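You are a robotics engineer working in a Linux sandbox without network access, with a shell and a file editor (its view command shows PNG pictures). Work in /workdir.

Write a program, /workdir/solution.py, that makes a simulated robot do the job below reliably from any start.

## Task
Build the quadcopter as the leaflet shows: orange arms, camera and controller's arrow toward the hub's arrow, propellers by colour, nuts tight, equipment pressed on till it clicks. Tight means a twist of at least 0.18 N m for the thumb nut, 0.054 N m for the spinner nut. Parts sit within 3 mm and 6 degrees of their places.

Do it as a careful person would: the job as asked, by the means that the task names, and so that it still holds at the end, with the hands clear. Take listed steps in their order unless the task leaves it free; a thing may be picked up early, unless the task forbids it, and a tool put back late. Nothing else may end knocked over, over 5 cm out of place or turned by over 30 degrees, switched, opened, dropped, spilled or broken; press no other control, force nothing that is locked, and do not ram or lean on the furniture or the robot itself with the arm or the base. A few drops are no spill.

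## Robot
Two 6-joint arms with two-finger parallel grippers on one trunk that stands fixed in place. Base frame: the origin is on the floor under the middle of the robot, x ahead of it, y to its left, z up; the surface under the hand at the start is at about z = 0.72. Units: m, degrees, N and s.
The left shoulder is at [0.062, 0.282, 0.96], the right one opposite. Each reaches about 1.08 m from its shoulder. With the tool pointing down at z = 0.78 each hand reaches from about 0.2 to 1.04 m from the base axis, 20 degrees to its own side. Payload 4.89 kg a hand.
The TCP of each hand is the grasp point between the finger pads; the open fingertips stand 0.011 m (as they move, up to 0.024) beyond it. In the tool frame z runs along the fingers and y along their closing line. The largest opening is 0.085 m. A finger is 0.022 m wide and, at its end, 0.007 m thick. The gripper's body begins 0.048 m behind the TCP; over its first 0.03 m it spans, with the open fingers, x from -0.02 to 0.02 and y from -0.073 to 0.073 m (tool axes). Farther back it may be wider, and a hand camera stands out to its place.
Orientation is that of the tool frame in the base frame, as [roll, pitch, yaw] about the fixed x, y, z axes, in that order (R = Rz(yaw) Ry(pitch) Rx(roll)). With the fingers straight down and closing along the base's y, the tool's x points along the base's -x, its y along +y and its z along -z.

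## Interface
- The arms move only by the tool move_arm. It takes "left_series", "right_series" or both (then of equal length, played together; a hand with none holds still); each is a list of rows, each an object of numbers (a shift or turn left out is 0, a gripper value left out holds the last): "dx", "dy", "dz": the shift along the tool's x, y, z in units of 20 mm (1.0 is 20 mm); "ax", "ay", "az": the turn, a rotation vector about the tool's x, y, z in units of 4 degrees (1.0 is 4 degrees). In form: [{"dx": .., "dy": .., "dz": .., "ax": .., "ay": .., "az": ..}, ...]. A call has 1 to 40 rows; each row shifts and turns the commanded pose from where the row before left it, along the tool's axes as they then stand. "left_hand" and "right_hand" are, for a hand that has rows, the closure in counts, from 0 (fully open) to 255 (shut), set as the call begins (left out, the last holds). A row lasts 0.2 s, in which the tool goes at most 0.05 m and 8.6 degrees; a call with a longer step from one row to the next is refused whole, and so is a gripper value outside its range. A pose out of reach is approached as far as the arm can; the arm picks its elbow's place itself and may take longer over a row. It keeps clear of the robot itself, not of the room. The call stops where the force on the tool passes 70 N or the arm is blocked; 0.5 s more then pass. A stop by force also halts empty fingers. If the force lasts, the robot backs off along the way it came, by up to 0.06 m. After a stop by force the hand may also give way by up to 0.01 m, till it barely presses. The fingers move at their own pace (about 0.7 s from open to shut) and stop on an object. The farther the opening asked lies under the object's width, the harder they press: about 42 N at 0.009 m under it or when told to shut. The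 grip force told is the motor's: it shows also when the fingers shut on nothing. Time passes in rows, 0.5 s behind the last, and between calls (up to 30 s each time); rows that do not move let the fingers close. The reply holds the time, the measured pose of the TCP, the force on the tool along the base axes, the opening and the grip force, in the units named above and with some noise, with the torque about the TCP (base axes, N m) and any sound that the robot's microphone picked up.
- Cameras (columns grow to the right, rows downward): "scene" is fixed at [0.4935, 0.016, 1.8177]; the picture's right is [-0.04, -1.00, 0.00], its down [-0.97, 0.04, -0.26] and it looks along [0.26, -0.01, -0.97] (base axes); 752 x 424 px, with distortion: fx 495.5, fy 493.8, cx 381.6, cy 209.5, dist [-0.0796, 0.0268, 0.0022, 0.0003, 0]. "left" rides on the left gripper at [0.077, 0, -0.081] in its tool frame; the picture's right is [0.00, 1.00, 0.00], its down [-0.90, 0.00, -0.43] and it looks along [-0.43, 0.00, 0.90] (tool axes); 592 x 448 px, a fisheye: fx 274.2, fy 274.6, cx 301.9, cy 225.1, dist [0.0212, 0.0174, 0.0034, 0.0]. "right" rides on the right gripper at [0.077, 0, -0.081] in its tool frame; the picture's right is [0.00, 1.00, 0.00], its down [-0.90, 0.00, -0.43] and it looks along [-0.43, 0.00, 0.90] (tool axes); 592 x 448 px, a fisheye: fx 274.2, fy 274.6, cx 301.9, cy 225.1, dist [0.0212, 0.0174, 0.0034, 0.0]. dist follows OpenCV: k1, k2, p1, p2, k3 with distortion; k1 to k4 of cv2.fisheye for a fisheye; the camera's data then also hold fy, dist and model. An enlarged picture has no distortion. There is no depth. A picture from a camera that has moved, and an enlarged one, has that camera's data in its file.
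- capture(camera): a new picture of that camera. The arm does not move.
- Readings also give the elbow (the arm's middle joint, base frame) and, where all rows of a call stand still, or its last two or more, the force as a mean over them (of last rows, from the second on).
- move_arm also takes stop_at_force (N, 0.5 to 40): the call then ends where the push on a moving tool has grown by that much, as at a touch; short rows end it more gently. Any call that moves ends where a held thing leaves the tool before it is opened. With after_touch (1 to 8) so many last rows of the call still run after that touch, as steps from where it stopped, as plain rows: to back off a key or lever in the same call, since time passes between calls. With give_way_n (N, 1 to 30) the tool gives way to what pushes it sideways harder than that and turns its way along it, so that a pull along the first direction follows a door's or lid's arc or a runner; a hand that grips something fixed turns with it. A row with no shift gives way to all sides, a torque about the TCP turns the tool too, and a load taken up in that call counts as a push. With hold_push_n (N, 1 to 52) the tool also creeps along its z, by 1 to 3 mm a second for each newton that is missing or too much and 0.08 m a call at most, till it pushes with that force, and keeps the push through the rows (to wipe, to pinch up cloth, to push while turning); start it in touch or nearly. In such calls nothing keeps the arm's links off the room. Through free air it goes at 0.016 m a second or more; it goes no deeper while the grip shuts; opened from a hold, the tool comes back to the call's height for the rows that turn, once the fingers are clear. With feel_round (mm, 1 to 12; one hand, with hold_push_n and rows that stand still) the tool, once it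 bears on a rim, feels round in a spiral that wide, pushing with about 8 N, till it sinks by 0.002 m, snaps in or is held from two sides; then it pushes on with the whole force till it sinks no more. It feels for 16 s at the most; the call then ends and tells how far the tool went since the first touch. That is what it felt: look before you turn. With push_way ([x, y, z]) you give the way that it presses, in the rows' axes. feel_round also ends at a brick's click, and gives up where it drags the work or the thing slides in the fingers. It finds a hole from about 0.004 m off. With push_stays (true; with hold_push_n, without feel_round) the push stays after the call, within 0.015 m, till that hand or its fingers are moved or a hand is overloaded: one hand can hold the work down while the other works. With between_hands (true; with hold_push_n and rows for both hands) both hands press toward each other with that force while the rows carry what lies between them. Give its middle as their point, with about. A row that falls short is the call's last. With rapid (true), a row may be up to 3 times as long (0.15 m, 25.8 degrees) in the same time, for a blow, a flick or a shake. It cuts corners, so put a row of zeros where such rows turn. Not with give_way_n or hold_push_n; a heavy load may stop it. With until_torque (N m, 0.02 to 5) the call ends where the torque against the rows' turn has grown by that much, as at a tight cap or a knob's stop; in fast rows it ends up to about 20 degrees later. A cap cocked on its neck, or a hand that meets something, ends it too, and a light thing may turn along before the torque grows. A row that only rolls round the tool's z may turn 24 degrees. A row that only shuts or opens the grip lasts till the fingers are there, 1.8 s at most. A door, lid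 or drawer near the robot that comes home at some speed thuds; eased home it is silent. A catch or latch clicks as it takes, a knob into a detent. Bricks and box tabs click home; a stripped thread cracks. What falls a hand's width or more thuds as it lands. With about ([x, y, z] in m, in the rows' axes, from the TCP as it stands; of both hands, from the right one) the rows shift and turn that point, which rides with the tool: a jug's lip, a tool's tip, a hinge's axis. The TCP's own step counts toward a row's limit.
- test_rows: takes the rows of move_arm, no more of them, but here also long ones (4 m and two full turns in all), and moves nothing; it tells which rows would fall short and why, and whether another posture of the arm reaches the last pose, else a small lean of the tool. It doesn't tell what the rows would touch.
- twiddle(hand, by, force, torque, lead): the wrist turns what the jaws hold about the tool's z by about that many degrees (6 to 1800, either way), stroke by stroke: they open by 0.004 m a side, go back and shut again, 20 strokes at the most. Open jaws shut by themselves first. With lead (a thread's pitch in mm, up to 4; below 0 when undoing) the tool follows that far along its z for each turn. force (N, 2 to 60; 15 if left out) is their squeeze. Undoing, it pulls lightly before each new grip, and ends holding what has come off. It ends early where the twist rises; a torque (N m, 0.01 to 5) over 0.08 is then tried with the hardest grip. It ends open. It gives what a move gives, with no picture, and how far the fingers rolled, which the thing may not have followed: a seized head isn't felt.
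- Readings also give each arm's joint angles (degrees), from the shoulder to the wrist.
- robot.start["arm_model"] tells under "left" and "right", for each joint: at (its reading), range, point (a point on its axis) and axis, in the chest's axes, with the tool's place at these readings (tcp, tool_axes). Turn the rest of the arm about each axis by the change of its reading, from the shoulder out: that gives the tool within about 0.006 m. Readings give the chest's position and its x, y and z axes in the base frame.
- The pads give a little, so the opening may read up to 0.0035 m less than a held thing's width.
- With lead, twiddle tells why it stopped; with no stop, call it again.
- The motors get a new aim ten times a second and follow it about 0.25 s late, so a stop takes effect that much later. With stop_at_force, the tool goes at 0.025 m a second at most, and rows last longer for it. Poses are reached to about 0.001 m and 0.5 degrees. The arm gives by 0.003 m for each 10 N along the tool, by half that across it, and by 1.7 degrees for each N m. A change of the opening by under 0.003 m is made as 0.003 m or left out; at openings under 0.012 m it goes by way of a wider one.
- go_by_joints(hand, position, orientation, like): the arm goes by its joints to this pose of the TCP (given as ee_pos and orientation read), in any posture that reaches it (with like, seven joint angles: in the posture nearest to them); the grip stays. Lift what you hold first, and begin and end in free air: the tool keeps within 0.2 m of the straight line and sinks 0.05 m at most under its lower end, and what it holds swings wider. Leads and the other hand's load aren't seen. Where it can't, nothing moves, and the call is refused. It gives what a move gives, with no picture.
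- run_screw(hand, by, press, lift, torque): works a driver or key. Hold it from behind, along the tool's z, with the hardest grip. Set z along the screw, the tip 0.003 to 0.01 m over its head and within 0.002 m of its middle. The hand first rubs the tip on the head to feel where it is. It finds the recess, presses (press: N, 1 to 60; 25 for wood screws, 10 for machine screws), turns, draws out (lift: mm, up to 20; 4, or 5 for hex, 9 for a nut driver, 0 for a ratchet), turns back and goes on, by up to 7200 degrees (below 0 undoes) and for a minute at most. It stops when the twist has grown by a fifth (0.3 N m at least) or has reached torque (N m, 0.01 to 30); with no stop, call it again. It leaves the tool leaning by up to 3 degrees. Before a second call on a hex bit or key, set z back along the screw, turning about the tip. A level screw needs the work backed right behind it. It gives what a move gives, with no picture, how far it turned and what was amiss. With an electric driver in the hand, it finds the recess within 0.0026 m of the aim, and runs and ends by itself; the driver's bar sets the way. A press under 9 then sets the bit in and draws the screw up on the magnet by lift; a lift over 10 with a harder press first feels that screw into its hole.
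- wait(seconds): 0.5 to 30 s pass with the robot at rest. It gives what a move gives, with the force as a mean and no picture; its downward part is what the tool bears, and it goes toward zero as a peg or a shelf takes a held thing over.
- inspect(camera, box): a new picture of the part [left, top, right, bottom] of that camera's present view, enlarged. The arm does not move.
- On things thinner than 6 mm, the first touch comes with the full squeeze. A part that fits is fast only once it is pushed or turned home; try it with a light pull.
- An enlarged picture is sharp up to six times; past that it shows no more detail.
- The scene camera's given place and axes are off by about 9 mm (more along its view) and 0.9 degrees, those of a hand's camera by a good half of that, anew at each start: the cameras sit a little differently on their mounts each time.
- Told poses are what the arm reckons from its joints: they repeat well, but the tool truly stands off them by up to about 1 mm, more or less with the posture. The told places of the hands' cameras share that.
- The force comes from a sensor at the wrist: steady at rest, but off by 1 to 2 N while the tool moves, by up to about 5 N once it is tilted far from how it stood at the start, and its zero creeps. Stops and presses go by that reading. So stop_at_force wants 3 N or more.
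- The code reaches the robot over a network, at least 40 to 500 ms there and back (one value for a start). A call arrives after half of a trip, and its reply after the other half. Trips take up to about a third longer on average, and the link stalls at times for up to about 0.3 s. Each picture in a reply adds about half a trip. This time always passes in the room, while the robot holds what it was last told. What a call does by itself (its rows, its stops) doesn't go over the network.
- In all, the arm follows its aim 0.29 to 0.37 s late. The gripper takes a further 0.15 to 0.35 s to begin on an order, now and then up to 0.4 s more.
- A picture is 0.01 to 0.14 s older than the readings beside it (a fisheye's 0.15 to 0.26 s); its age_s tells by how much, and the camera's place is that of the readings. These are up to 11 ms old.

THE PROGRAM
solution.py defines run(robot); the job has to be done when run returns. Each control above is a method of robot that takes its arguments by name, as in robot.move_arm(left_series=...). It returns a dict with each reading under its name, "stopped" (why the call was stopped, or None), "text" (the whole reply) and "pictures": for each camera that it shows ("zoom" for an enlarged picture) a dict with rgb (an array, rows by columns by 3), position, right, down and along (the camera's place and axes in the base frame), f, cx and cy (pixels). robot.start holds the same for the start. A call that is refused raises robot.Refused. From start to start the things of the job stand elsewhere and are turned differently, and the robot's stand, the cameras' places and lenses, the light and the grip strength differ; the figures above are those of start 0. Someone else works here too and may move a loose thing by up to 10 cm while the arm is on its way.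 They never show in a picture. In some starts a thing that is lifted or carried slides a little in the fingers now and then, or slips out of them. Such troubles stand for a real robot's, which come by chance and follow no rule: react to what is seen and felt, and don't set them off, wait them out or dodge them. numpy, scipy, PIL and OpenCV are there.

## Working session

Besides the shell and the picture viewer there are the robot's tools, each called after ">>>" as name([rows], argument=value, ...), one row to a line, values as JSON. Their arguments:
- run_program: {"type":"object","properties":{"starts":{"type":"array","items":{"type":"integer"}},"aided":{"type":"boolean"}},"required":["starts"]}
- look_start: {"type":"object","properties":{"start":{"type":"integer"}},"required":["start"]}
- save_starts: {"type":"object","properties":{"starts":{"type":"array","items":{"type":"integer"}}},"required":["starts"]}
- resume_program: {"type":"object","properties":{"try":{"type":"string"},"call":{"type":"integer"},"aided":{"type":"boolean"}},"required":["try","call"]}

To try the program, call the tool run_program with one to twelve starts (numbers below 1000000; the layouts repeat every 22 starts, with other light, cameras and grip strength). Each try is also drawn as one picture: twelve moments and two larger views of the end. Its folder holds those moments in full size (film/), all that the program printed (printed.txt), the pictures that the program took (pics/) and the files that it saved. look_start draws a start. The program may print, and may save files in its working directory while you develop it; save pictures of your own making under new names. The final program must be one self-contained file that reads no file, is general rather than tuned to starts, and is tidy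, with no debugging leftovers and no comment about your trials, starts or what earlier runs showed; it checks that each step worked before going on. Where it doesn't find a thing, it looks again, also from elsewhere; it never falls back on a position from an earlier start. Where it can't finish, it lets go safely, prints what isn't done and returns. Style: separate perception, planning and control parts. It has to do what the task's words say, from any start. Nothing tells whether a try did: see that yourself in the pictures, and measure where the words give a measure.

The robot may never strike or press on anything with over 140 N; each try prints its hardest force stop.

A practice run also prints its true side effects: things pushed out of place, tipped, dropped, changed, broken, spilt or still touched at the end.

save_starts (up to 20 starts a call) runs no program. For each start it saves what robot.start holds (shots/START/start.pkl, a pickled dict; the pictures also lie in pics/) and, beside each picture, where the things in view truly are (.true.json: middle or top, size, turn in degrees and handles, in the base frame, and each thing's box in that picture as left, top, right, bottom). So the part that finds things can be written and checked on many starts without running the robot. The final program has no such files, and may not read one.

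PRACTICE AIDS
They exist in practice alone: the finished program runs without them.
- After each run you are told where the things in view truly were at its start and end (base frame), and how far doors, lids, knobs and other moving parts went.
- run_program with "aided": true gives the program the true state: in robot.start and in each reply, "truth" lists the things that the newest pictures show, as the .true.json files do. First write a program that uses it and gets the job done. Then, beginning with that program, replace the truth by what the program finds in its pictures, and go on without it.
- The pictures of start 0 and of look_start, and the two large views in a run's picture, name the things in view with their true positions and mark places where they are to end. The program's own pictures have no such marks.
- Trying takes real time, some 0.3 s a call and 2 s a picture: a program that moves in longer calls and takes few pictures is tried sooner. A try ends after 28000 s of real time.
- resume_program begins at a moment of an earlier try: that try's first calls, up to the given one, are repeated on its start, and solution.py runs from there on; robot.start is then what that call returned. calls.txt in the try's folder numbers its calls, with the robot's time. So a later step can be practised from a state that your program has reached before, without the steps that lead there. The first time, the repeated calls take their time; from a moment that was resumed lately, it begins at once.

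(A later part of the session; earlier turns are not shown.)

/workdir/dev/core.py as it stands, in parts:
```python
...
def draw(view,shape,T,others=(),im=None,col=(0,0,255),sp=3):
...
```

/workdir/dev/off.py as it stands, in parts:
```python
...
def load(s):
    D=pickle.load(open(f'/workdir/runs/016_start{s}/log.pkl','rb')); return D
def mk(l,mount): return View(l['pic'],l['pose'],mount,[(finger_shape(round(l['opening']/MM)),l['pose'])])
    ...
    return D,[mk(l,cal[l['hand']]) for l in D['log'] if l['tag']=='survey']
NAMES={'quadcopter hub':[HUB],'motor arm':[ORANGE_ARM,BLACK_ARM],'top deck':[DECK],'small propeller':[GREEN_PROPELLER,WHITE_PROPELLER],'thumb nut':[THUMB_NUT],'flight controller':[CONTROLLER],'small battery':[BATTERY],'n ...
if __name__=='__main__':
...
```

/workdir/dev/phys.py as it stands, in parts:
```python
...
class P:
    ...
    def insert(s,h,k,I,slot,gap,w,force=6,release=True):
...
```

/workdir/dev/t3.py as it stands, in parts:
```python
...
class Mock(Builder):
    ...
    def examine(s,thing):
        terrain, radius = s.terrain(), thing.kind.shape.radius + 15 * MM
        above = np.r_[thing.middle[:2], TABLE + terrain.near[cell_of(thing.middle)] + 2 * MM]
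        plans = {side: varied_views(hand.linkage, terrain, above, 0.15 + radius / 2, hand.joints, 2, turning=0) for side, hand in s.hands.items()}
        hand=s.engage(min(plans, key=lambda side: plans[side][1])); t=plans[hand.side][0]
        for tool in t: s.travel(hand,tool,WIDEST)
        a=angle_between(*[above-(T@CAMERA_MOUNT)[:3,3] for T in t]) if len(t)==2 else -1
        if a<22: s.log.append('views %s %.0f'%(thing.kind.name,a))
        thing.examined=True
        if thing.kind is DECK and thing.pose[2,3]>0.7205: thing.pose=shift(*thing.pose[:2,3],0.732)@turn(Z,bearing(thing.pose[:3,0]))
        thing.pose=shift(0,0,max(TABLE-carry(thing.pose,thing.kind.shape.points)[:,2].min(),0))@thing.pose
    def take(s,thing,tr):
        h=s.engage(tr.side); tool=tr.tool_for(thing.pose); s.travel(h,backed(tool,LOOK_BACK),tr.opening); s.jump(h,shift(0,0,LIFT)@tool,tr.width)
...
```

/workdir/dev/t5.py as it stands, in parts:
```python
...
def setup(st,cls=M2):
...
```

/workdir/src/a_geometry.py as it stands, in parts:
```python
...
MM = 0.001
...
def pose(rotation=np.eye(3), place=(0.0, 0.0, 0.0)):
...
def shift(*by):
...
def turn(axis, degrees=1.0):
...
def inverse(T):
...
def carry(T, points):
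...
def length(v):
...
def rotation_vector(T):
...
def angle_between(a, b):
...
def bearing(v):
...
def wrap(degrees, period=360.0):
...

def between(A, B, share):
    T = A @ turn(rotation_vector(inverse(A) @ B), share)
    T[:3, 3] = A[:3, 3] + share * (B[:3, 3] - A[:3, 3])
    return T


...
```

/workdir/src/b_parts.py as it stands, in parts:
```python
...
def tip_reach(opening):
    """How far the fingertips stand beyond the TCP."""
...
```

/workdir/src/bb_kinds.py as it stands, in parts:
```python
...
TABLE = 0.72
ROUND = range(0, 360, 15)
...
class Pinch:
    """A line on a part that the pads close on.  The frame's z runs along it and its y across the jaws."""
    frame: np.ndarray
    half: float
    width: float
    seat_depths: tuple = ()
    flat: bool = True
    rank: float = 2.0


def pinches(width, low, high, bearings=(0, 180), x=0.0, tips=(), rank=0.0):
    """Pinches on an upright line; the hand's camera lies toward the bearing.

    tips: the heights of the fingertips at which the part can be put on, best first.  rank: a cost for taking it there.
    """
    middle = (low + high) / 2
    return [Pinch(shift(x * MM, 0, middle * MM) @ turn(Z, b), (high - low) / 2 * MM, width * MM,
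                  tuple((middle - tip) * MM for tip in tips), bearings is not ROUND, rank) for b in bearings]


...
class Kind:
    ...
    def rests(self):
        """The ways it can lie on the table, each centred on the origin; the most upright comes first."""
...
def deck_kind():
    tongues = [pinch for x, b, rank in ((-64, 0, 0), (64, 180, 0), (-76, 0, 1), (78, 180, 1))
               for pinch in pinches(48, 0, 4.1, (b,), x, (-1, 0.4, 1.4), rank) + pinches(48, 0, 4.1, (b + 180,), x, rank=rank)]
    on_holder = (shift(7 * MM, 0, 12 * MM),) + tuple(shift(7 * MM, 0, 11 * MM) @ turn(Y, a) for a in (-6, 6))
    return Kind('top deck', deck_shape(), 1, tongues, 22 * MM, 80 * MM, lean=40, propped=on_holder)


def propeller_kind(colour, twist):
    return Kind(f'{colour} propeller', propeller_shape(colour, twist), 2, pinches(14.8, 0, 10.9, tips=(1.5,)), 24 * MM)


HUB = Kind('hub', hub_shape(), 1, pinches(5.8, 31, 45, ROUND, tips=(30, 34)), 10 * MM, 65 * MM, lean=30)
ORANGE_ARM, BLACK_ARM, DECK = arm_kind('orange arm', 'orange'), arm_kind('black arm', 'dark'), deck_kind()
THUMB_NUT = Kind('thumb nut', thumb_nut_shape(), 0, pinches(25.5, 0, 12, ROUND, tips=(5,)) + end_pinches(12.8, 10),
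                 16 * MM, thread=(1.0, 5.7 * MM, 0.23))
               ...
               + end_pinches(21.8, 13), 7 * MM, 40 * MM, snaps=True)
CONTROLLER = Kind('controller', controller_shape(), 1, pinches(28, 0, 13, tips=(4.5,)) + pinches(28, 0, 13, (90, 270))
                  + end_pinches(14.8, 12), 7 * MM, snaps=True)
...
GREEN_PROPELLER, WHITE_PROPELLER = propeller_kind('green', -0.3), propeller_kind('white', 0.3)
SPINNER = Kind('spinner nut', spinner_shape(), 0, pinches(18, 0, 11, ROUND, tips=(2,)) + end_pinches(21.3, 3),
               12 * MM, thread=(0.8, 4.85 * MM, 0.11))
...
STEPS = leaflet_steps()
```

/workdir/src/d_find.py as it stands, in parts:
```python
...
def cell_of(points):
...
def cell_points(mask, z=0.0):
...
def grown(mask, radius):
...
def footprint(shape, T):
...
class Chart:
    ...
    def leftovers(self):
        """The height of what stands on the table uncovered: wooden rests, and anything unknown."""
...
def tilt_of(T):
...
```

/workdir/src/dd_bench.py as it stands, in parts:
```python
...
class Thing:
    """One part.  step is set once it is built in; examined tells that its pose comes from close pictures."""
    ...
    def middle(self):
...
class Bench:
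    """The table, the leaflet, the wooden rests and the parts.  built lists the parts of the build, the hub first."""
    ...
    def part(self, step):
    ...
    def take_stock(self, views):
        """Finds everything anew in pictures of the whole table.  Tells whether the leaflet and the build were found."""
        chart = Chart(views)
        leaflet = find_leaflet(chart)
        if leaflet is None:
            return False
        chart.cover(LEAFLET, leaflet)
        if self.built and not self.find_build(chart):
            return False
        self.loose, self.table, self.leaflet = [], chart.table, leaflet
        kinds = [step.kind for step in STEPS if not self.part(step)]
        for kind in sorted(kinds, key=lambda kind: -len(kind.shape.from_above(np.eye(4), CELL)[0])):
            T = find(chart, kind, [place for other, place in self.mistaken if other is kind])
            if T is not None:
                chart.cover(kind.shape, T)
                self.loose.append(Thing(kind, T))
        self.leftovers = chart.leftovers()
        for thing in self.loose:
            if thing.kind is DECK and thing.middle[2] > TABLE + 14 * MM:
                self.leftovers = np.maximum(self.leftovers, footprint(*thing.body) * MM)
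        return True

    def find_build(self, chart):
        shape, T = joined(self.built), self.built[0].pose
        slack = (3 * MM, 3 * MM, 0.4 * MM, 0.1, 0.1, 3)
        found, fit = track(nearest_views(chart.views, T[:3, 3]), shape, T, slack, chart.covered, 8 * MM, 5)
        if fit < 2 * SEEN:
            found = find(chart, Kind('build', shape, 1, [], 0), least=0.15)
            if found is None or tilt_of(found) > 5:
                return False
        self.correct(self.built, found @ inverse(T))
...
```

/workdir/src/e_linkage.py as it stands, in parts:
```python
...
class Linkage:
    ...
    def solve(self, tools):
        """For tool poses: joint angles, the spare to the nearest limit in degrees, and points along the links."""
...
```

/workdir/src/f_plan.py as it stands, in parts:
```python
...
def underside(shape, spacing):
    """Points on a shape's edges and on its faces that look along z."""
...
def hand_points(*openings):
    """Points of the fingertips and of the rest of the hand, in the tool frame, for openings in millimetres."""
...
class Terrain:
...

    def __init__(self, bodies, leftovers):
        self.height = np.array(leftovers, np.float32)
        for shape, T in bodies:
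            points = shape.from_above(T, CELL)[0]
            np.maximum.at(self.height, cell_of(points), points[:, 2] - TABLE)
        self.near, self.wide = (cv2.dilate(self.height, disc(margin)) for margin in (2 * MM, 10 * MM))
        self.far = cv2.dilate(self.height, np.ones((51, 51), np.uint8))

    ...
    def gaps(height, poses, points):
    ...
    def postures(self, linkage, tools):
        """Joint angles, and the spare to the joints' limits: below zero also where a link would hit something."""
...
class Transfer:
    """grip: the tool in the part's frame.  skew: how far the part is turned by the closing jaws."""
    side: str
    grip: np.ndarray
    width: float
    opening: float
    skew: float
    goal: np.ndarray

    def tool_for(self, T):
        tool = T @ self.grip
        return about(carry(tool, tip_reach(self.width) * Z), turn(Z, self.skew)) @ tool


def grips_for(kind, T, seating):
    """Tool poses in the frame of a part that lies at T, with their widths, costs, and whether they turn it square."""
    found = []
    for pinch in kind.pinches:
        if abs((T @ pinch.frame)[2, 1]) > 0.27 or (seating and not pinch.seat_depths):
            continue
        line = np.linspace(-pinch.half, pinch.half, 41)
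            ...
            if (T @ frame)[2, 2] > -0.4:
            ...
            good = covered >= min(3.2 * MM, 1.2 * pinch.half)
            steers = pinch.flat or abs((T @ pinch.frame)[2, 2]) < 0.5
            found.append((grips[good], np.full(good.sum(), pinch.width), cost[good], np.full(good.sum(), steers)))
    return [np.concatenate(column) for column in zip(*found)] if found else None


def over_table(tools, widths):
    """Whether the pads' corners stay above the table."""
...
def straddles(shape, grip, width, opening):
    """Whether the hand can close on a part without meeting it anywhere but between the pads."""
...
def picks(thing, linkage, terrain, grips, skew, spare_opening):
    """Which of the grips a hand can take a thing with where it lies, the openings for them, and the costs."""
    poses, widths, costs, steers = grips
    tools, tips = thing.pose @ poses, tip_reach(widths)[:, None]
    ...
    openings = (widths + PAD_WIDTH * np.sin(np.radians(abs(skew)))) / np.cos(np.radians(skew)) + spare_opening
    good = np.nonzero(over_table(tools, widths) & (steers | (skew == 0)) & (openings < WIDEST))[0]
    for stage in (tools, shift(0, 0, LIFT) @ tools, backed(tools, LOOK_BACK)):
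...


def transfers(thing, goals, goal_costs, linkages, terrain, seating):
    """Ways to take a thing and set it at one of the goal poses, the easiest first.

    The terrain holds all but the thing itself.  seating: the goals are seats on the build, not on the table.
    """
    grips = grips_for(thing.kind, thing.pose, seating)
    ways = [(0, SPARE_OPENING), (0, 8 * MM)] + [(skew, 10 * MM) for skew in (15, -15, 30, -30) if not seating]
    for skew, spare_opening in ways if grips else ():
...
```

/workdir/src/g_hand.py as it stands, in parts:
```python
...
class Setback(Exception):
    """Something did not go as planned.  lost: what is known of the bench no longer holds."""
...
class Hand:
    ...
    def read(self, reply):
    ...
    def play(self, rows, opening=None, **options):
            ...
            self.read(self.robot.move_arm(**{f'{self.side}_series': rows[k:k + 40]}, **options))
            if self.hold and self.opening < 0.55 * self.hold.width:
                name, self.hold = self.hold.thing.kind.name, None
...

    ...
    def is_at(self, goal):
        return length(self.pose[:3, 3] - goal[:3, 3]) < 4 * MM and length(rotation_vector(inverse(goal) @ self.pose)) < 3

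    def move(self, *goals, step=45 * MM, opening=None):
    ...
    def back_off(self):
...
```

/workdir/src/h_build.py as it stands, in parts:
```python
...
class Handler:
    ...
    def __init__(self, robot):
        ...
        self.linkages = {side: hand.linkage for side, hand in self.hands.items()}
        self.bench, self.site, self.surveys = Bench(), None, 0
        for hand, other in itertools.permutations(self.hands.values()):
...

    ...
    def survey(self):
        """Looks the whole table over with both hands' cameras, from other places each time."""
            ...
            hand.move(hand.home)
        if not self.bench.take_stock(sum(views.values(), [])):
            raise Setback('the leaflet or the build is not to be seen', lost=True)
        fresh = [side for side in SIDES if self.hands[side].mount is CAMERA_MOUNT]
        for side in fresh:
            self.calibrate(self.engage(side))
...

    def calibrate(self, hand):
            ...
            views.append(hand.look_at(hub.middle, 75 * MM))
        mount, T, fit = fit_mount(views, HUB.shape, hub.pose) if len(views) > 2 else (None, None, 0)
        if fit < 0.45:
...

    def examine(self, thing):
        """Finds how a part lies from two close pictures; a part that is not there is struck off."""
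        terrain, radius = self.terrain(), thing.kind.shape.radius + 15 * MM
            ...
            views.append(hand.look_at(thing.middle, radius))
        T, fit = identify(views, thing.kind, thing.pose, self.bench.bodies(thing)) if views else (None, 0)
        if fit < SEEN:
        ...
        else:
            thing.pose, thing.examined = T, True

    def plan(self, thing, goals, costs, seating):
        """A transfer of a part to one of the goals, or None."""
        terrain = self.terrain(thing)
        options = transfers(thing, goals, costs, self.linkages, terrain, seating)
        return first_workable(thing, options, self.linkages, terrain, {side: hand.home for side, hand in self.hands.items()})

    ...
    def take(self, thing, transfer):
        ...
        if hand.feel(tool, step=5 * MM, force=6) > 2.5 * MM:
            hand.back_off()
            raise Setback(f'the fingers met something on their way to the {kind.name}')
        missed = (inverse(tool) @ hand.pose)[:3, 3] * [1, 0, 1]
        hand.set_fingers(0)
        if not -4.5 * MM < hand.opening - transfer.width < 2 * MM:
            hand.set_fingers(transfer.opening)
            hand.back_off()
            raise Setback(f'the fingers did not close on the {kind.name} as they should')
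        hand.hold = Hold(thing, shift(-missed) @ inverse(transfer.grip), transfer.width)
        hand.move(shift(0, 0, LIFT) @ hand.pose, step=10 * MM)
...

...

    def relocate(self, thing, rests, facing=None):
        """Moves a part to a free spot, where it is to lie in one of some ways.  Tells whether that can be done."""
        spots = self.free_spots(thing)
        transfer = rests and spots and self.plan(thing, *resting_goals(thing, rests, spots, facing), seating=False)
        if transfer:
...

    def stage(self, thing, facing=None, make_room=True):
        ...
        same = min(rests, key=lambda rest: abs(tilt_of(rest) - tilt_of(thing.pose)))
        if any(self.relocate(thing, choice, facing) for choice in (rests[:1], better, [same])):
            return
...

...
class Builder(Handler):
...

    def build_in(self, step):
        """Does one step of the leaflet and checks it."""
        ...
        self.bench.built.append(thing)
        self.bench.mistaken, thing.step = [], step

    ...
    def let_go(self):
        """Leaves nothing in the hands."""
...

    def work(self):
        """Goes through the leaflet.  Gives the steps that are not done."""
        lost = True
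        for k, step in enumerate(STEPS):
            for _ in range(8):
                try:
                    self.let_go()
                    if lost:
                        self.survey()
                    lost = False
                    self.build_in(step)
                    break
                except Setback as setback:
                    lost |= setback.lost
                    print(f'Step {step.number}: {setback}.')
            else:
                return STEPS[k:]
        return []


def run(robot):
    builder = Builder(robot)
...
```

View /workdir/v/m.png

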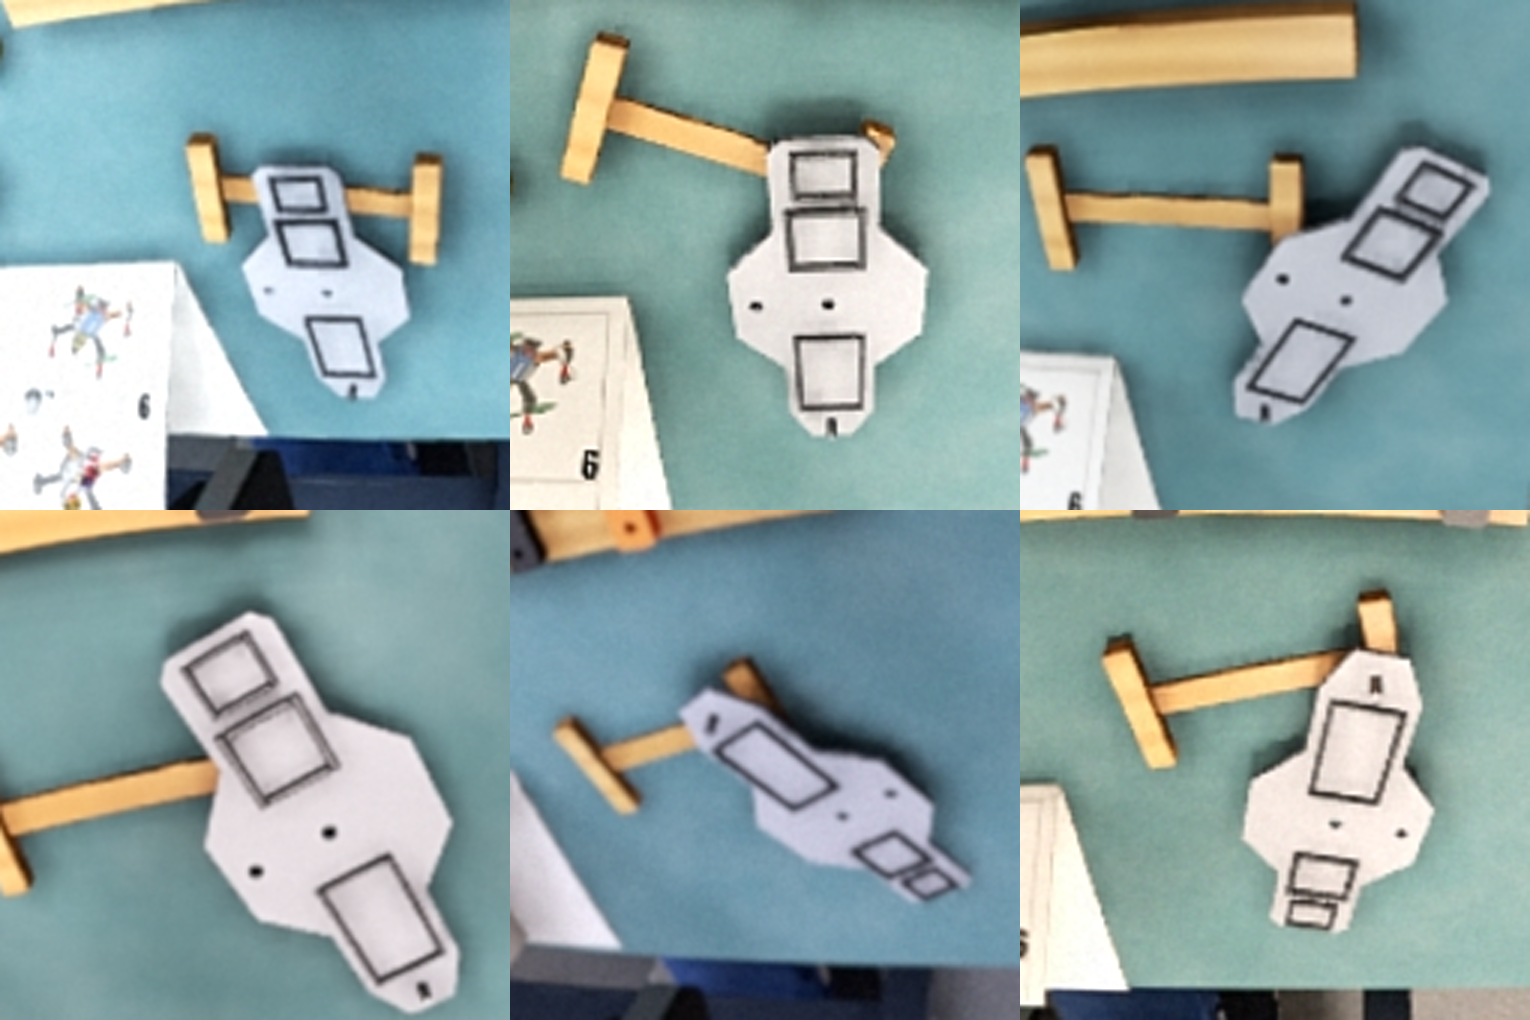

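```bash
cd /workdir; python3 - <<'E'
p='src/f_plan.py'; s=open(p).read()
s=s.replace('''            steers = pinch.flat or abs((T @ pinch.frame)[2, 2]) < 0.5
            found.append((grips[good], np.full(good.sum(), pinch.width), cost[good], np.full(good.sum(), steers)))''','''            found.append((grips[good], np.full(good.sum(), pinch.width), cost[good]))''')
s=s.replace("with their widths, costs, and whether they turn it square.","with their widths and costs.")
s=s.replace("poses, widths, costs, steers = grips","poses, widths, costs = grips").replace(" & (steers | (skew == 0))","")
s=s.replace("def transfers(thing, goals, goal_costs, linkages, terrain, seating):","def transfers(thing, goals, goal_costs, linkages, terrain, seating, askew):")
s=s.replace("not on the table.\n","not on the table.\n    askew: the part may be taken with the jaws not square to it.\n")
s=s.replace("for skew in (15, -15, 30, -30) if not seating]","for skew in (15, -15, 28, -28, 38, -38) if askew]")
s=s.replace("skew: how far the part is turned by the closing jaws.","skew: how far the jaws are turned from square to the part.")
open(p,'w').write(s)
p='src/bb_kinds.py'; s=open(p).read()
s=s.replace("    flat: bool = True\n","").replace(" bearings is not ROUND, rank)"," rank)")
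open(p,'w').write(s)
p='src/dd_bench.py'; s=open(p).read()
s=s.replace('''        for thing in self.loose:
            if thing.kind is DECK and thing.middle[2] > TABLE + 14 * MM:
                self.leftovers = np.maximum(self.leftovers, footprint(*thing.body) * MM)
        return True
''','''        for thing in self.loose:
            if thing.kind is DECK and thing.middle[2] > TABLE + 14 * MM:
                self.leftovers = np.maximum(self.leftovers, footprint(*thing.body) * MM)
        return True

    def learn(self, thing, T):
        """Notes a part's exact pose.  The wood that the deck rests on is no higher than its underside."""
        thing.pose, thing.examined = T, True
        if thing.kind is DECK and tilt_of(T) < 30:
            near = grown(footprint(*thing.body), 22 * MM)
            under = T[2, 3] - TABLE - (cell_points(near)[:, :2] - T[:2, 3]) @ T[:2, 2] / T[2, 2]
            self.leftovers[near] = np.minimum(self.leftovers[near], np.maximum(under - 0.5 * MM, 0.1 * MM))
''').replace("footprint(*thing.body) * MM)","footprint(*thing.body) * 0.1 * MM)")
open(p,'w').write(s)
p='src/h_build.py'; s=open(p).read()
s=s.replace("            thing.pose, thing.examined = T, True\n","            self.bench.learn(thing, T)\n")
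s=s.replace("self.bench, self.site, self.surveys = Bench(), None, 0","self.bench, self.site, self.surveys, self.bad_grips = Bench(), None, 0, []")
s=s.replace('''    def plan(self, thing, goals, costs, seating):
        """A transfer of a part to one of the goals, or None."""
        terrain = self.terrain(thing)
        options = transfers(thing, goals, costs, self.linkages, terrain, seating)
''','''    def plan(self, thing, goals, costs, seating=False, askew=False):
        """A transfer of a part to one of the goals, unlike those that have failed; or None."""
        terrain = self.terrain(thing)
        options = (transfer for transfer in transfers(thing, goals, costs, self.linkages, terrain, seating, askew)
                   if not any(is_near(transfer.tool_for(thing.pose), tool, 6 * MM, 20) for tool in self.bad_grips))
''')
s=s.replace('''            hand.back_off()
            raise Setback(f'the fingers met''','''            self.bad_grips.append(tool)
            hand.back_off()
            raise Setback(f'the fingers met''')
s=s.replace('''        if not -4.5 * MM < hand.opening - transfer.width < 2 * MM:
''','''        if not transfer.width - 4.5 * MM < hand.opening < (transfer.opening if transfer.skew else transfer.width + 2 * MM):
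            self.bad_grips.append(tool)
''')
s=s.replace("inverse(transfer.grip), transfer.width)","inverse(transfer.grip), max(transfer.width, hand.opening))")
s=s.replace("def relocate(self, thing, rests, facing=None):","def relocate(self, thing, rests, facing, askew):").replace("facing), seating=False)","facing), askew=askew)")
s=s.replace("        if any(self.relocate(thing, choice, facing) for choice in (rests[:1], better, [same])):","        choices = ((rests[:1], False), (better, False), ([same], True))\n        if any(self.relocate(thing, choice, facing, askew) for choice, askew in choices):")
s=s.replace("self.bench.mistaken, thing.step = [], step","self.bench.mistaken, self.bad_grips, thing.step = [], [], step")
open(p,'w').write(s)
p='src/g_hand.py'; s=open(p).read()
s=s.replace("        return length(self.pose[:3, 3] - goal[:3, 3]) < 4 * MM and length(rotation_vector(inverse(goal) @ self.pose)) < 3\n","        return is_near(self.pose, goal, 4 * MM, 3)\n")
s=s.replace("self.opening < 0.55 * self.hold.width","self.opening < 0.45 * self.hold.width")
open(p,'w').write(s)
p='src/a_geometry.py'; s=open(p).read()
s=s.replace('''def between(A''','''def is_near(A, B, distance, degrees):
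    return length(A[:3, 3] - B[:3, 3]) < distance and length(rotation_vector(inverse(A) @ B)) < degrees


def between(A''')
open(p,'w').write(s)
p='dev/t3.py'; s=open(p).read()
s=s.replace("thing.pose=shift(*thing.pose[:2,3],0.732)@turn(Z,bearing(thing.pose[:3,0]))\n","thing.pose=shift(*thing.pose[:2,3],0.732 if thing.pose[0,3]<1.065 else 0.724)@turn(Z,bearing(thing.pose[:3,0]))\n")
s=s.replace(".min(),0))@thing.pose\n",".min(),0))@thing.pose; s.bench.learn(thing,thing.pose)\n")
open(p,'w').write(s)
E
cat > dev/harness.py <<'E'
"""dev wrapper: logs to log.txt, dumps overlays to dump/, saves state per step, resumes"""
import core
from core import *
import traceback
NAMES={'hub':'quadcopter hub','orange arm':'motor arm','black arm':'motor arm','top deck':'top deck','green propeller':'small propeller','white propeller':'small propeller','thumb nut':'thumb nut','controller':'flight controller','battery':'small battery','camera':'nose camera','canopy':'snap canopy','mast':'compass mast','spinner nut':'spinner nut'}
KN={s.kind.name:s.kind for s in STEPS}; BY={id(k.shape):k for k in KN.values()}
class G: t=0; truth=[]; n=0; calls=0; robot=None; last={}; keep=False
def log(*a):
    with open('log.txt','a') as f: print('%4d %4.0f'%(G.calls,G.t),*a,file=f)
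def f1(v,k=1): return '['+' '.join('%.1f'%(x*k) for x in v)+']'
class Spy:
    def __init__(s,r): s.r=r; s.start=r.start; s.Refused=r.Refused
    def __getattr__(s,name):
        def call(**k):
            rep=getattr(s.r,name)(**k); G.t=rep.get('time',G.t); G.calls=getattr(s.r,'_n',G.calls+1)
            if rep.get('pictures'): G.truth=rep.get('truth') or []; G.last=next(iter(rep['pictures'].values()))
            snd=[l for l in rep['text'].split('\n') if l.startswith('heard')]
            if snd: log('   ',name,snd)
            if rep['stopped'] and 'changed by as much' not in rep['stopped']: log('   STOPPED',name,rep['stopped'][:200])
            return rep
        return call
def vs_truth(kind,T):
    if kind is None: return ''
    m=carry(T,kind.shape.middle); tr=[t for t in G.truth if t['name']==NAMES[kind.name]]
    if not tr: return 'tr -'
    t=min(tr,key=lambda t:length(m-t['centre'])); dy=wrap(bearing(T[:3,0])-t['yaw']+(0 if 'arm' in t['name'] or 'prop' in t['name'] else 90),360/kind.fold) if kind.fold else 0
    return 'tr %s y%.0f t%.0f/%d'%(f1(m-t['centre'],1000),dy,tilt_of(T),t['tilt'])
def dump(tag,views,shape,T,others):
    os.makedirs('dump',exist_ok=True); G.n+=1
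    for k,v in enumerate(views): cv2.imwrite(f'dump/{G.n:03d}{"abcdef"[k]}_{tag}.jpg',draw(v,shape,T,others),[cv2.IMWRITE_JPEG_QUALITY,88])
    return G.n
def keep(name,obj):
    os.makedirs('keep',exist_ok=True); pickle.dump(obj,open(f'keep/{name}.pkl','wb'))
def slim(v): return dict(rgb=cv2.imencode('.png',v.rgb)[1],f=v.f,centre=v.centre,fisheye=v.fisheye,tool=v.tool,camera=v.camera,opening=G.opening)
def wrap_fn(name):
    def deco(w): f=getattr(core,name); setattr(core,name,lambda *a,**k: w(f,*a,**k))
    return deco
def wrap_m(cls,name):
    def deco(w): f=getattr(cls,name); setattr(cls,name,lambda *a,**k: w(f,*a,**k))
    return deco
@wrap_fn('track')
def _(f,views,shape,T,slack,others,*a,**k):
    P,q=f(views,shape,T,slack,others,*a,**k); who=sys._getframe(2).f_code.co_name; kind=BY.get(id(shape)); name=(kind.name if kind else 'build').replace(' ','')
    F=k.get('frame',np.eye(4))[:3,:3]; d=(carry(P,shape.middle)-carry(T,shape.middle))@F; r=rotation_vector(P@inverse(T))@F
    log('  ',who,name,'#%d'%dump(who+'_'+name,views,shape,P,others),'q%.2f'%q,f1(d,1000),f1(r),vs_truth(kind,P)); return P,q
@wrap_fn('identify')
def _(f,views,kind,T,others):
    t=time.process_time(); P,q=f(views,kind,T,others); n=dump('id_'+kind.name.replace(' ',''),views,kind.shape,P,others)
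    keep(f'id{n:03d}',dict(views=[slim(v) for v in views],kind=kind.name,T=T,P=P,truth=G.truth,others=[(BY[id(s)].name,Q) for s,Q in others if id(s) in BY]))
    log('   identify',kind.name,'#%d'%n,'q%.2f'%q,'at',f1(P[:3,3],1000),'moved',f1(carry(P,kind.shape.middle)-carry(T,kind.shape.middle),1000),vs_truth(kind,P),'cpu%.0f'%(time.process_time()-t)); return P,q
@wrap_fn('fit_mount')
def _(f,views,shape,T):
    M,P,q=f(views,shape,T); E=inverse(CAMERA_MOUNT)@M; log('   mount',len(views),f1(E[:3,3],1000),f1(rotation_vector(E)),'q%.2f'%q,vs_truth(HUB,P)); return M,P,q
@wrap_m(Bench,'take_stock')
def _(f,s,views):
    t=time.process_time(); ok=f(s,views); miss=[k.name for k in KN.values() if sum(x.kind is k for x in s.loose+s.built)<sum(x.kind is k for x in STEPS)]
    log('   stock',ok,'missing',miss,'cpu%.0f'%(time.process_time()-t)); G.n+=1; keep(f'stock{G.n:03d}',dict(views=[slim(v) for v in views],built=[(x.kind.name,x.pose) for x in s.built],loose=[(x.kind.name,x.pose) for x in s.loose])); return ok
@wrap_m(Hand,'view')
def _(f,s,reply): G.opening=s.opening; return f(s,reply)
@wrap_m(Hand,'lower')
def _(f,s,goal):
    e=(s.pose[:3,3]-goal[:3,3]); h=f(s,goal); log('   lower from',f1(e,1000),'to',f1(s.pose[:3,3]-goal[:3,3],1000),'touch' if s.stopped else 'NO TOUCH','F',f1(s.force)); return h
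@wrap_m(Hand,'press')
def _(f,s,limit):
    z=s.pose[2,3]; c=f(s,limit); log('   press',limit,c,'sank %.1f'%((z-s.pose[2,3])*1000),'F',f1(s.force)); return c
@wrap_m(Hand,'twiddle')
def _(f,s,*a):
    p=s.pose; d=f(s,*a); log('   twiddle',a,d,f1(s.pose[:3,3]-p[:3,3],1000),'F',f1(s.force)); return d
@wrap_m(Hand,'set_fingers')
def _(f,s,o):
    f(s,o)
    if o==0: log('   shut %.1f'%(s.opening*1000),'F',f1(s.force))
@wrap_m(Handler,'take')
def _(f,s,thing,tr):
    tool=tr.tool_for(thing.pose); log('  TAKE',thing.kind.name,tr.side,f1(carry(tr.grip,tip_reach(tr.width)*Z),1000),'lean %.0f/%.0f'%(angle_between(tool[:3,2],-Z),angle_between((tr.goal@tr.grip)[:3,2],-Z)),'skew',tr.skew,'open %.0f'%(tr.opening*1000),'to',f1(tr.goal[:3,3],1000),'t%.0f'%tilt_of(tr.goal))
    h=f(s,thing,tr); log('   missed',f1((h.hold.pose@tr.grip)[:3,3],1000)); return h
@wrap_m(Setback,'__init__')
def _(f,s,what,lost=False): log('SETBACK',what,lost); f(s,what,lost)
def save(b,k):
    B=b.bench; th=lambda L:[(t.kind.name,t.pose,None if t.step is None else STEPS.index(t.step),t.examined) for t in L]
    keep(f'state{k:02d}',dict(table=np.packbits(B.table),leaflet=B.leaflet,left=np.float16(B.leftovers),built=th(B.built),loose=th(B.loose),site=b.site,mounts={s:h.mount for s,h in b.hands.items()},call=G.calls))
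def restore(b,path):
    d=pickle.load(open(path,'rb')); B=b.bench; th=lambda L:[Thing(KN[n],T,None if k is None else STEPS[k],e) for n,T,k,e in L]
    B.table=np.unpackbits(d['table']).reshape(CELLS)>0; B.leaflet,B.leftovers,B.built,B.loose,b.site=d['leaflet'],np.float32(d['left']),th(d['built']),th(d['loose']),d['site']
    for s,h in b.hands.items(): h.mount=d['mounts'][s]
class Done(Exception): pass
def go(robot,state=None,until=99,only=None):
    if state:
        s=int(state.split('_start')[1].split('/')[0]); base=pickle.load(open('/workdir/runs/'+state.split('/')[0]+'/keep/start.pkl','rb'))
        robot.start={**base,**{k:v for k,v in robot.move_arm(left_series=[{}]).items() if k!='pictures'}}
    keep('start',robot.start); G.truth=robot.start.get('truth') or []
    @wrap_m(Builder,'__init__')
    def _(f,s,r):
        f(s,r); G.b=s
        if state: restore(s,'/workdir/runs/%s/keep/state%02d.pkl'%(state.split('/')[0],int(state.split('/')[1]))); s.lost=False
    @wrap_m(Builder,'build_in')
    def _(f,s,step):
        k=STEPS.index(step)
        if k>=until: raise Done
        log('STEP',k,step.kind.name,'cpu %.0f'%time.process_time()); f(s,step); save(s,k); log('DONE',k)
    try:
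        if only: only(Builder(Spy(robot)))
        else: core.run(Spy(robot))
    except Done: pass
    except Exception: log(traceback.format_exc()); raise
    import resource; log('END cpu %.0f mem %d MB'%(time.process_time(),resource.getrusage(0).ru_maxrss//1024))
E
python3 - <<'E'
p='/workdir/src/h_build.py'; s=open(p).read()
a=s.index("    def work(self):"); b=s.index("def run(robot)")
s=s[:a]+'''    def work(self):
        """Goes through the leaflet.  Gives the steps that are not done."""
        for step in STEPS[len(self.bench.built):]:
            for _ in range(8):
                try:
                    self.let_go()
                    if self.lost:
                        self.survey()
                    self.build_in(step)
                    break
                except Setback as setback:
                    self.lost |= setback.lost
                    print(f'Step {step.number}: {setback}.')
            else:
                break
        return STEPS[len(self.bench.built):]


'''+s[b:]
s=s.replace("self.bench, self.site, self.surveys, self.bad_grips = Bench(), None, 0, []","self.bench, self.site, self.lost, self.surveys, self.bad_grips = Bench(), None, True, 0, []")
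s=s.replace("            self.bench.take_stock(sum(views.values(), []))\n\n","            self.bench.take_stock(sum(views.values(), []))\n        self.lost = False\n\n")
open(p,'w').write(s)
E
cat > solution.py <<'E'
import sys; sys.path.insert(0,'/workdir/dev')
from harness import go
def run(robot): go(robot,until=7)
E
cd dev; timeout 500 python3 t3.py 12 18 | sed 's/spinner nut/nut/; s/propeller/prop/; s/0\././g' | awk '/site/{printf "\n%s:",$0; next}{sub(/^ +/,""); printf " %s;",$0}'; python3 -c "import harness"
```

```text
12 site [.59 .  ] 90 t12 rows 662 : hub(.87 -.12 t0) r l0->(.59 .00 t0)l0; orange arm(.78 .26 t10) l l5->(.54 -.30 t11)l4; FAIL there is no way to take the top deck ['(1.07 .21 t0)'];
18 site [ .58 -.16] -150 t29 rows 2929 : hub(.82 -.13 t0) r l0->(.58 -.16 t0)l0; orange arm(.86 .18 t1) r l19 seat l20; top deck(1.06 .26 t0) l l20 seat l20; camera(.97 -.34 t0) r l15->(.67 .05 t0)l15; battery(.89 -.24 t0) r l0->(.53 -.40 t0)l0; controller(.96 -.23 t0) r l15->(.59 .07 t0)l15; canopy(1.09 -.57 t0) r l45 skew-38->(.70 .07 t0)l45; mast(1.04 -.43 t83) r l31->(.66 .08 t83)l7; mast(.66 .08 t83) l l23->(.67 .06 t0)l60; nut(.93 -.29 t90) r l0->(.59 .05 t90)l0; nut(.59 .05 t90) l l30->(.60 .06 t0)l60; nut(.90 -.45 t90) r l0->(.59 .05 t90)l0; nut(.59 .05 t90) l l30->(.60 .06 t0)l60; nut(.93 -.58 t90) r l0->(.59 .05 t90)l0; nut(.59 .05 t90) l l30->(.60 .06 t0)l60;
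```

```bash
cd /workdir/dev; cat > t7.py <<'E'
from t5 import *
b=setup(12); th=[t for t in b.bench.loose if t.kind is DECK][0]; b.examine(th); l=b.linkages['left']; ter=b.terrain(th); g=grips_for(DECK,th.pose,False); tools=th.pose@g[0]; ok=over_table(tools,g[1]); q,sp,links=l.solve(tools); sp2=ter.postures(l,tools)[1]
print(th.pose,ok.sum(),(ok&(sp>0)).sum(),(ok&(sp2>0)).sum(),b.bench.leaflet[:3,3])
ks,tools,ops,costs=picks(th,l,ter,g,0,SPARE_OPENING)
for k,t,o,c in list(zip(ks,tools,ops,costs))[::max(len(ks)//12,1)]:
    tips,bulk=hand_points(round(o/MM),48); print('   ',carry(g[0][k],tip_reach(g[1][k])*Z)*1000,'lean %.0f'%angle_between(t[:3,2],-Z),'cost %.1f'%c,'tips',ter.gaps(ter.near,t[None],tips)*1000,'bulk',ter.gaps(ter.wide,t[None],bulk)*1000,straddles(th.kind.shape,g[0][k],g[1][k],o))
i,j=cell_of(carry(th.pose,[0.075,0,0])); print((ter.height[i-18:i+18:2,j-36:j+36:2]*1000).round().astype(int))
E
python3 t7.py
```

```text
[[-0.999 -0.048  0.     1.067]
 [ 0.048 -0.999  0.     0.214]
 [ 0.     0.     1.     0.724]
 [ 0.     0.     0.     1.   ]] 384 28 22 [ 1.04  -0.104  0.72 ]
    [63.482  0.     0.118] lean 15 cost 1.0 tips [-1.754] bulk [27.591] True
    [77.482  0.     0.118] lean 15 cost 1.2 tips [-2.229] bulk [27.591] True
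    [57.804  0.     3.318] lean 30 cost 1.5 tips [0.711] bulk [23.494] True
    [74.585  0.     0.895] lean 15 cost 1.6 tips [-1.452] bulk [28.367] True
    [60.585  0.     0.895] lean 15 cost 1.6 tips [-0.978] bulk [28.367] True
    [63.741  0.     1.084] lean 15 cost 1.9 tips [-0.788] bulk [28.557] True
    [60.902  0.     2.684] lean 30 cost 2.0 tips [-1.399] bulk [22.86] True
    [66.639 -0.     0.308] lean 15 cost 2.1 tips [-2.039] bulk [27.78] True
    [71.687  0.     1.671] lean 15 cost 2.1 tips [-0.676] bulk [29.144] True
    [77.741  0.     1.084] lean 15 cost 2.2 tips [-1.263] bulk [28.557] True
    [71.428  0.     0.705] lean 15 cost 2.2 tips [-1.642] bulk [28.178] True
    [57.687  0.     1.671] lean 15 cost 2.3 tips [1.367] bulk [29.144] True
    [58.304  0.     4.184] lean 30 cost 2.4 tips [1.577] bulk [24.36] True
    [57.428  0.     0.705] lean 15 cost 2.4 tips [0.401] bulk [28.178] False
    [60.843  0.     1.861] lean 15 cost 2.5 tips [-0.012] bulk [29.333] True
    [71.804  0.     3.318] lean 30 cost 2.5 tips [-1.682] bulk [23.494] True
    [74.843  0.     1.861] lean 15 cost 2.6 tips [-0.486] bulk [29.333] True
    [80.639 -0.     0.308] lean 15 cost 2.6 tips [-2.039] bulk [27.78] True
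    [74.902  0.     2.684] lean 30 cost 3.0 tips [-2.316] bulk [22.86] True
    [71.946  0.     2.637] lean 15 cost 3.0 tips [0.29] bulk [30.11] True
    [57.946  0.     2.637] lean 15 cost 3.2 tips [2.333] bulk [30.11] True
    [72.304  0.     4.184] lean 30 cost 3.4 tips [-0.816] bulk [24.36] True
[[ 0  0  0  0 12 12 12 12 12  0  0  0  0  0  0  0  0  0  0  0  0  0  0  0  0  0  0  0  0  0  0  0  0  0  0  0]
 [ 0  0  0  0 12 12 12 12 12  0  0  0  0  0  0  0  0  0  0  0  0  0  0  0  0  0  0  0  0  0  0  0  0  0  0  0]
 [ 0  0  0 12 12 12 12 12  4  0  0  0  0  0  0  0  0  0  0  0  0  0  0  0  0  0  0  0  0  0  0  0  0  0  0 12]
 [ 0  0  0  0 12 12 12 12  4  4  0  0  0  0  0  0  0  0  0  0  0  0  0  0  0  0  0  0  0  0  0  0  0  0 12 12]
 [ 0  0  0 12 12 12 12  4  4  4  4  0  0  0  0  0  0  0  0  0  0  0  0  0  0  0  0  0  0  0  0  0  0  0 12 12]
 [ 0  0  0 12 12 12 12  4  4  4  4  4  0  0  0  0  0  0  0  0  0  0  0  0  0  0  0  0  0  0  0  0  0  0 12 12]
 [ 0  0  0 12 12 12 12  4  4  4  4  4  0  0  0  0  0  0  0  0  0  0  0  0  0  4  4  4  4  0  0  0  0  0 12 12]
 [ 0  0  0 12 12 12 12  4  4  4  4  4  0  0  0  0  0  0  0  0  0  0  0  0  0  4  4  4  4  4 12 12 12 12 12 12]
 [ 0  0 12 12 12 12 12  4  0  4  4  0  0  0  0  0  0  0  0  0  0  0  0  0  0  4  4  4  4  4 12 12 12 12 12 12]
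 [ 0  0 12 12 12 12 12  0  0  0  0  0  0  0  0  0  0  0  0  0  0  0  0  0  0  4  4  4  4  4 12 12 12 12 12 12]
 [ 0  0 12 12 12 12 12  0  0  0  0  0  0  0  0  0  0  0  0  0  0  0  0  0  0  4  4  4  4  4 12 12 12 12 12 12]
 [ 0  0 12 12 12 12 12  0  0  0  0  0  0  0  0  0  0  0  0  0  0  0  0  0  0  0  0  4  4  4 12 12 12 12 12 12]
 [ 0  0 12 12 12 12 12  0  0  0  0  0  0  0  0  0  0  0  0  0  0  0  0  0  0  0  0  0  0  0  0  0 12 12 12 12]
 [ 0  0 12 12 12 12 12  0  0  0  0  0  0  0  0  0  0  0  0  0  0  0  0  0  0  0  0  0  0  0  0  0 12 12 12 12]
 [ 0  0 12 12 12 12  4  0  0  0  0  0  0  0  0  0  0  0  0  0  0  0  0  0  0  0  0  0  0  0  0  0 12 12 12 12]
 [ 0  0  0 12 12  4  0  0  0  0  0  0  0  0  0  0  0  0  0  0  0  0  0  0  0  0  0  0  0  0  0  0 12 12 12 12]
 [ 0  0  0  0  0  0  0  0  0  0  0  0  0  0  0  0  0  0  0  0  0  0  0  0  0  0  0  0  0  0  0  0 12 12 12 12]
 [ 0  0  0  0  0  0  0  0  0  0  0  0  0  0  0  0  0  0  0  0  0  0  0  0  0  0  0  0  0  0  0  0 12 12 12 12]]
```

>>> run_program(starts=[1,6], aided=true)

```text
start 1: the program ran to its end; ended at 727 s after 230 calls; force stops 0; side effects: none; picture: runs/017_start1/film.png
truly, at the start (base frame, m): quadcopter hub middle [0.879, -0.162, 0.743], turned -142.0 degrees; motor arm middle [0.859, 0.021, 0.748], turned 20.0 degrees; motor arm middle [0.75, 0.22, 0.748], turned 8.0 degrees; motor arm middle [0.636, 0.061, 0.748], turned 34.0 degrees; motor arm middle [0.762, 0.316, 0.748], turned -157.0 degrees; top deck middle [0.998, 0.317, 0.736], turned -123.0 degrees; small propeller middle [0.719, -0.288, 0.725], turned -11.0 degrees; small propeller middle [0.636, -0.376, 0.725], turned -6.0 degrees; small propeller middle [0.803, -0.366, 0.725], turned 4.0 degrees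; small propeller middle [0.634, -0.505, 0.725], turned -143.0 degrees; thumb nut middle [0.95, -0.048, 0.726], turned -11.0 degrees; flight controller middle [0.964, -0.329, 0.727], turned -117.0 degrees; small battery middle [0.719, -0.205, 0.731], turned 23.0 degrees; nose camera middle [1.037, -0.321, 0.731], turned 44.0 degrees; snap canopy middle [1.042, -0.508, 0.734], turned -118.0 degrees; compass mast middle [0.725, -0.078, 0.734], turned -49.0 degrees
truly, at the end (base frame, m): quadcopter hub middle [0.589, 0.061, 0.743], turned -3.0 degrees; motor arm middle [0.532, 0.007, 0.755], turned -135.0 degrees; motor arm middle [0.643, 0.004, 0.755], turned -45.0 degrees; motor arm middle [0.536, 0.118, 0.755], turned 135.0 degrees; motor arm middle [0.646, 0.115, 0.755], turned 45.0 degrees; top deck middle [0.589, 0.068, 0.757], turned -3.0 degrees; small propeller middle [0.719, -0.288, 0.725], turned -11.0 degrees; small propeller middle [0.636, -0.376, 0.725], turned -6.0 degrees; small propeller middle [0.803, -0.366, 0.725], turned 4.0 degrees; small propeller middle [0.634, -0.505, 0.725], turned -143.0 degrees; thumb nut middle [0.589, 0.061, 0.759], turned -16.0 degrees; flight controller middle [0.964, -0.329, 0.727], turned -117.0 degrees; small battery middle [0.719, -0.205, 0.731], turned 23.0 degrees; nose camera middle [1.037, -0.321, 0.731], turned 44.0 degrees; snap canopy middle [1.042, -0.508, 0.734], turned -118.0 degrees; compass mast middle [0.725, -0.078, 0.734], turned -49.0 degrees

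start 6: the program ran to its end; ended at 714 s after 234 calls; force stops 0; side effects: none; picture: runs/017_start6/film.png
truly, at the start (base frame, m): quadcopter hub middle [0.738, -0.004, 0.743], turned 2.0 degrees; motor arm middle [0.606, 0.054, 0.748], turned 87.0 degrees; motor arm middle [0.438, 0.237, 0.748], turned 7.0 degrees; motor arm middle [0.721, 0.316, 0.755], turned -175.0 degrees; motor arm middle [0.585, 0.347, 0.748], turned 70.0 degrees; top deck middle [0.885, 0.353, 0.74], turned 0.0 degrees; small propeller middle [0.634, -0.144, 0.725], turned 133.0 degrees; small propeller middle [0.589, -0.318, 0.725], turned -2.0 degrees; small propeller middle [0.621, -0.257, 0.725], turned -16.0 degrees; small propeller middle [0.592, -0.423, 0.725], turned 153.0 degrees; thumb nut middle [0.863, 0.112, 0.726], turned -108.0 degrees; flight controller middle [0.84, -0.148, 0.727], turned 150.0 degrees; small battery middle [0.775, 0.131, 0.731], turned 23.0 degrees; nose camera middle [0.868, -0.281, 0.731], turned -59.0 degrees; snap canopy middle [0.907, -0.449, 0.734], turned -84.0 degrees; compass mast middle [1.032, -0.295, 0.734], turned 107.0 degrees
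truly, at the end (base frame, m): quadcopter hub middle [0.56, -0.02, 0.743], turned -71.0 degrees; motor arm middle [0.528, -0.092, 0.755], turned -112.0 degrees; motor arm middle [0.488, 0.012, 0.755], turned 158.0 degrees; motor arm middle [0.632, -0.052, 0.755], turned -23.0 degrees; motor arm middle [0.592, 0.052, 0.755], turned 68.0 degrees; top deck middle [0.566, -0.018, 0.757], turned -71.0 degrees; small propeller middle [0.634, -0.144, 0.725], turned 133.0 degrees; small propeller middle [0.589, -0.318, 0.725], turned -2.0 degrees; small propeller middle [0.621, -0.257, 0.725], turned -16.0 degrees; small propeller middle [0.592, -0.423, 0.725], turned 153.0 degrees; thumb nut middle [0.56, -0.02, 0.759], turned -148.0 degrees; flight controller middle [0.84, -0.148, 0.727], turned 150.0 degrees; small battery middle [0.775, 0.131, 0.731], turned 23.0 degrees; nose camera middle [0.868, -0.281, 0.731], turned -59.0 degrees; snap canopy middle [0.907, -0.449, 0.734], turned -84.0 degrees; compass mast middle [1.032, -0.295, 0.734], turned 107.0 degrees
```

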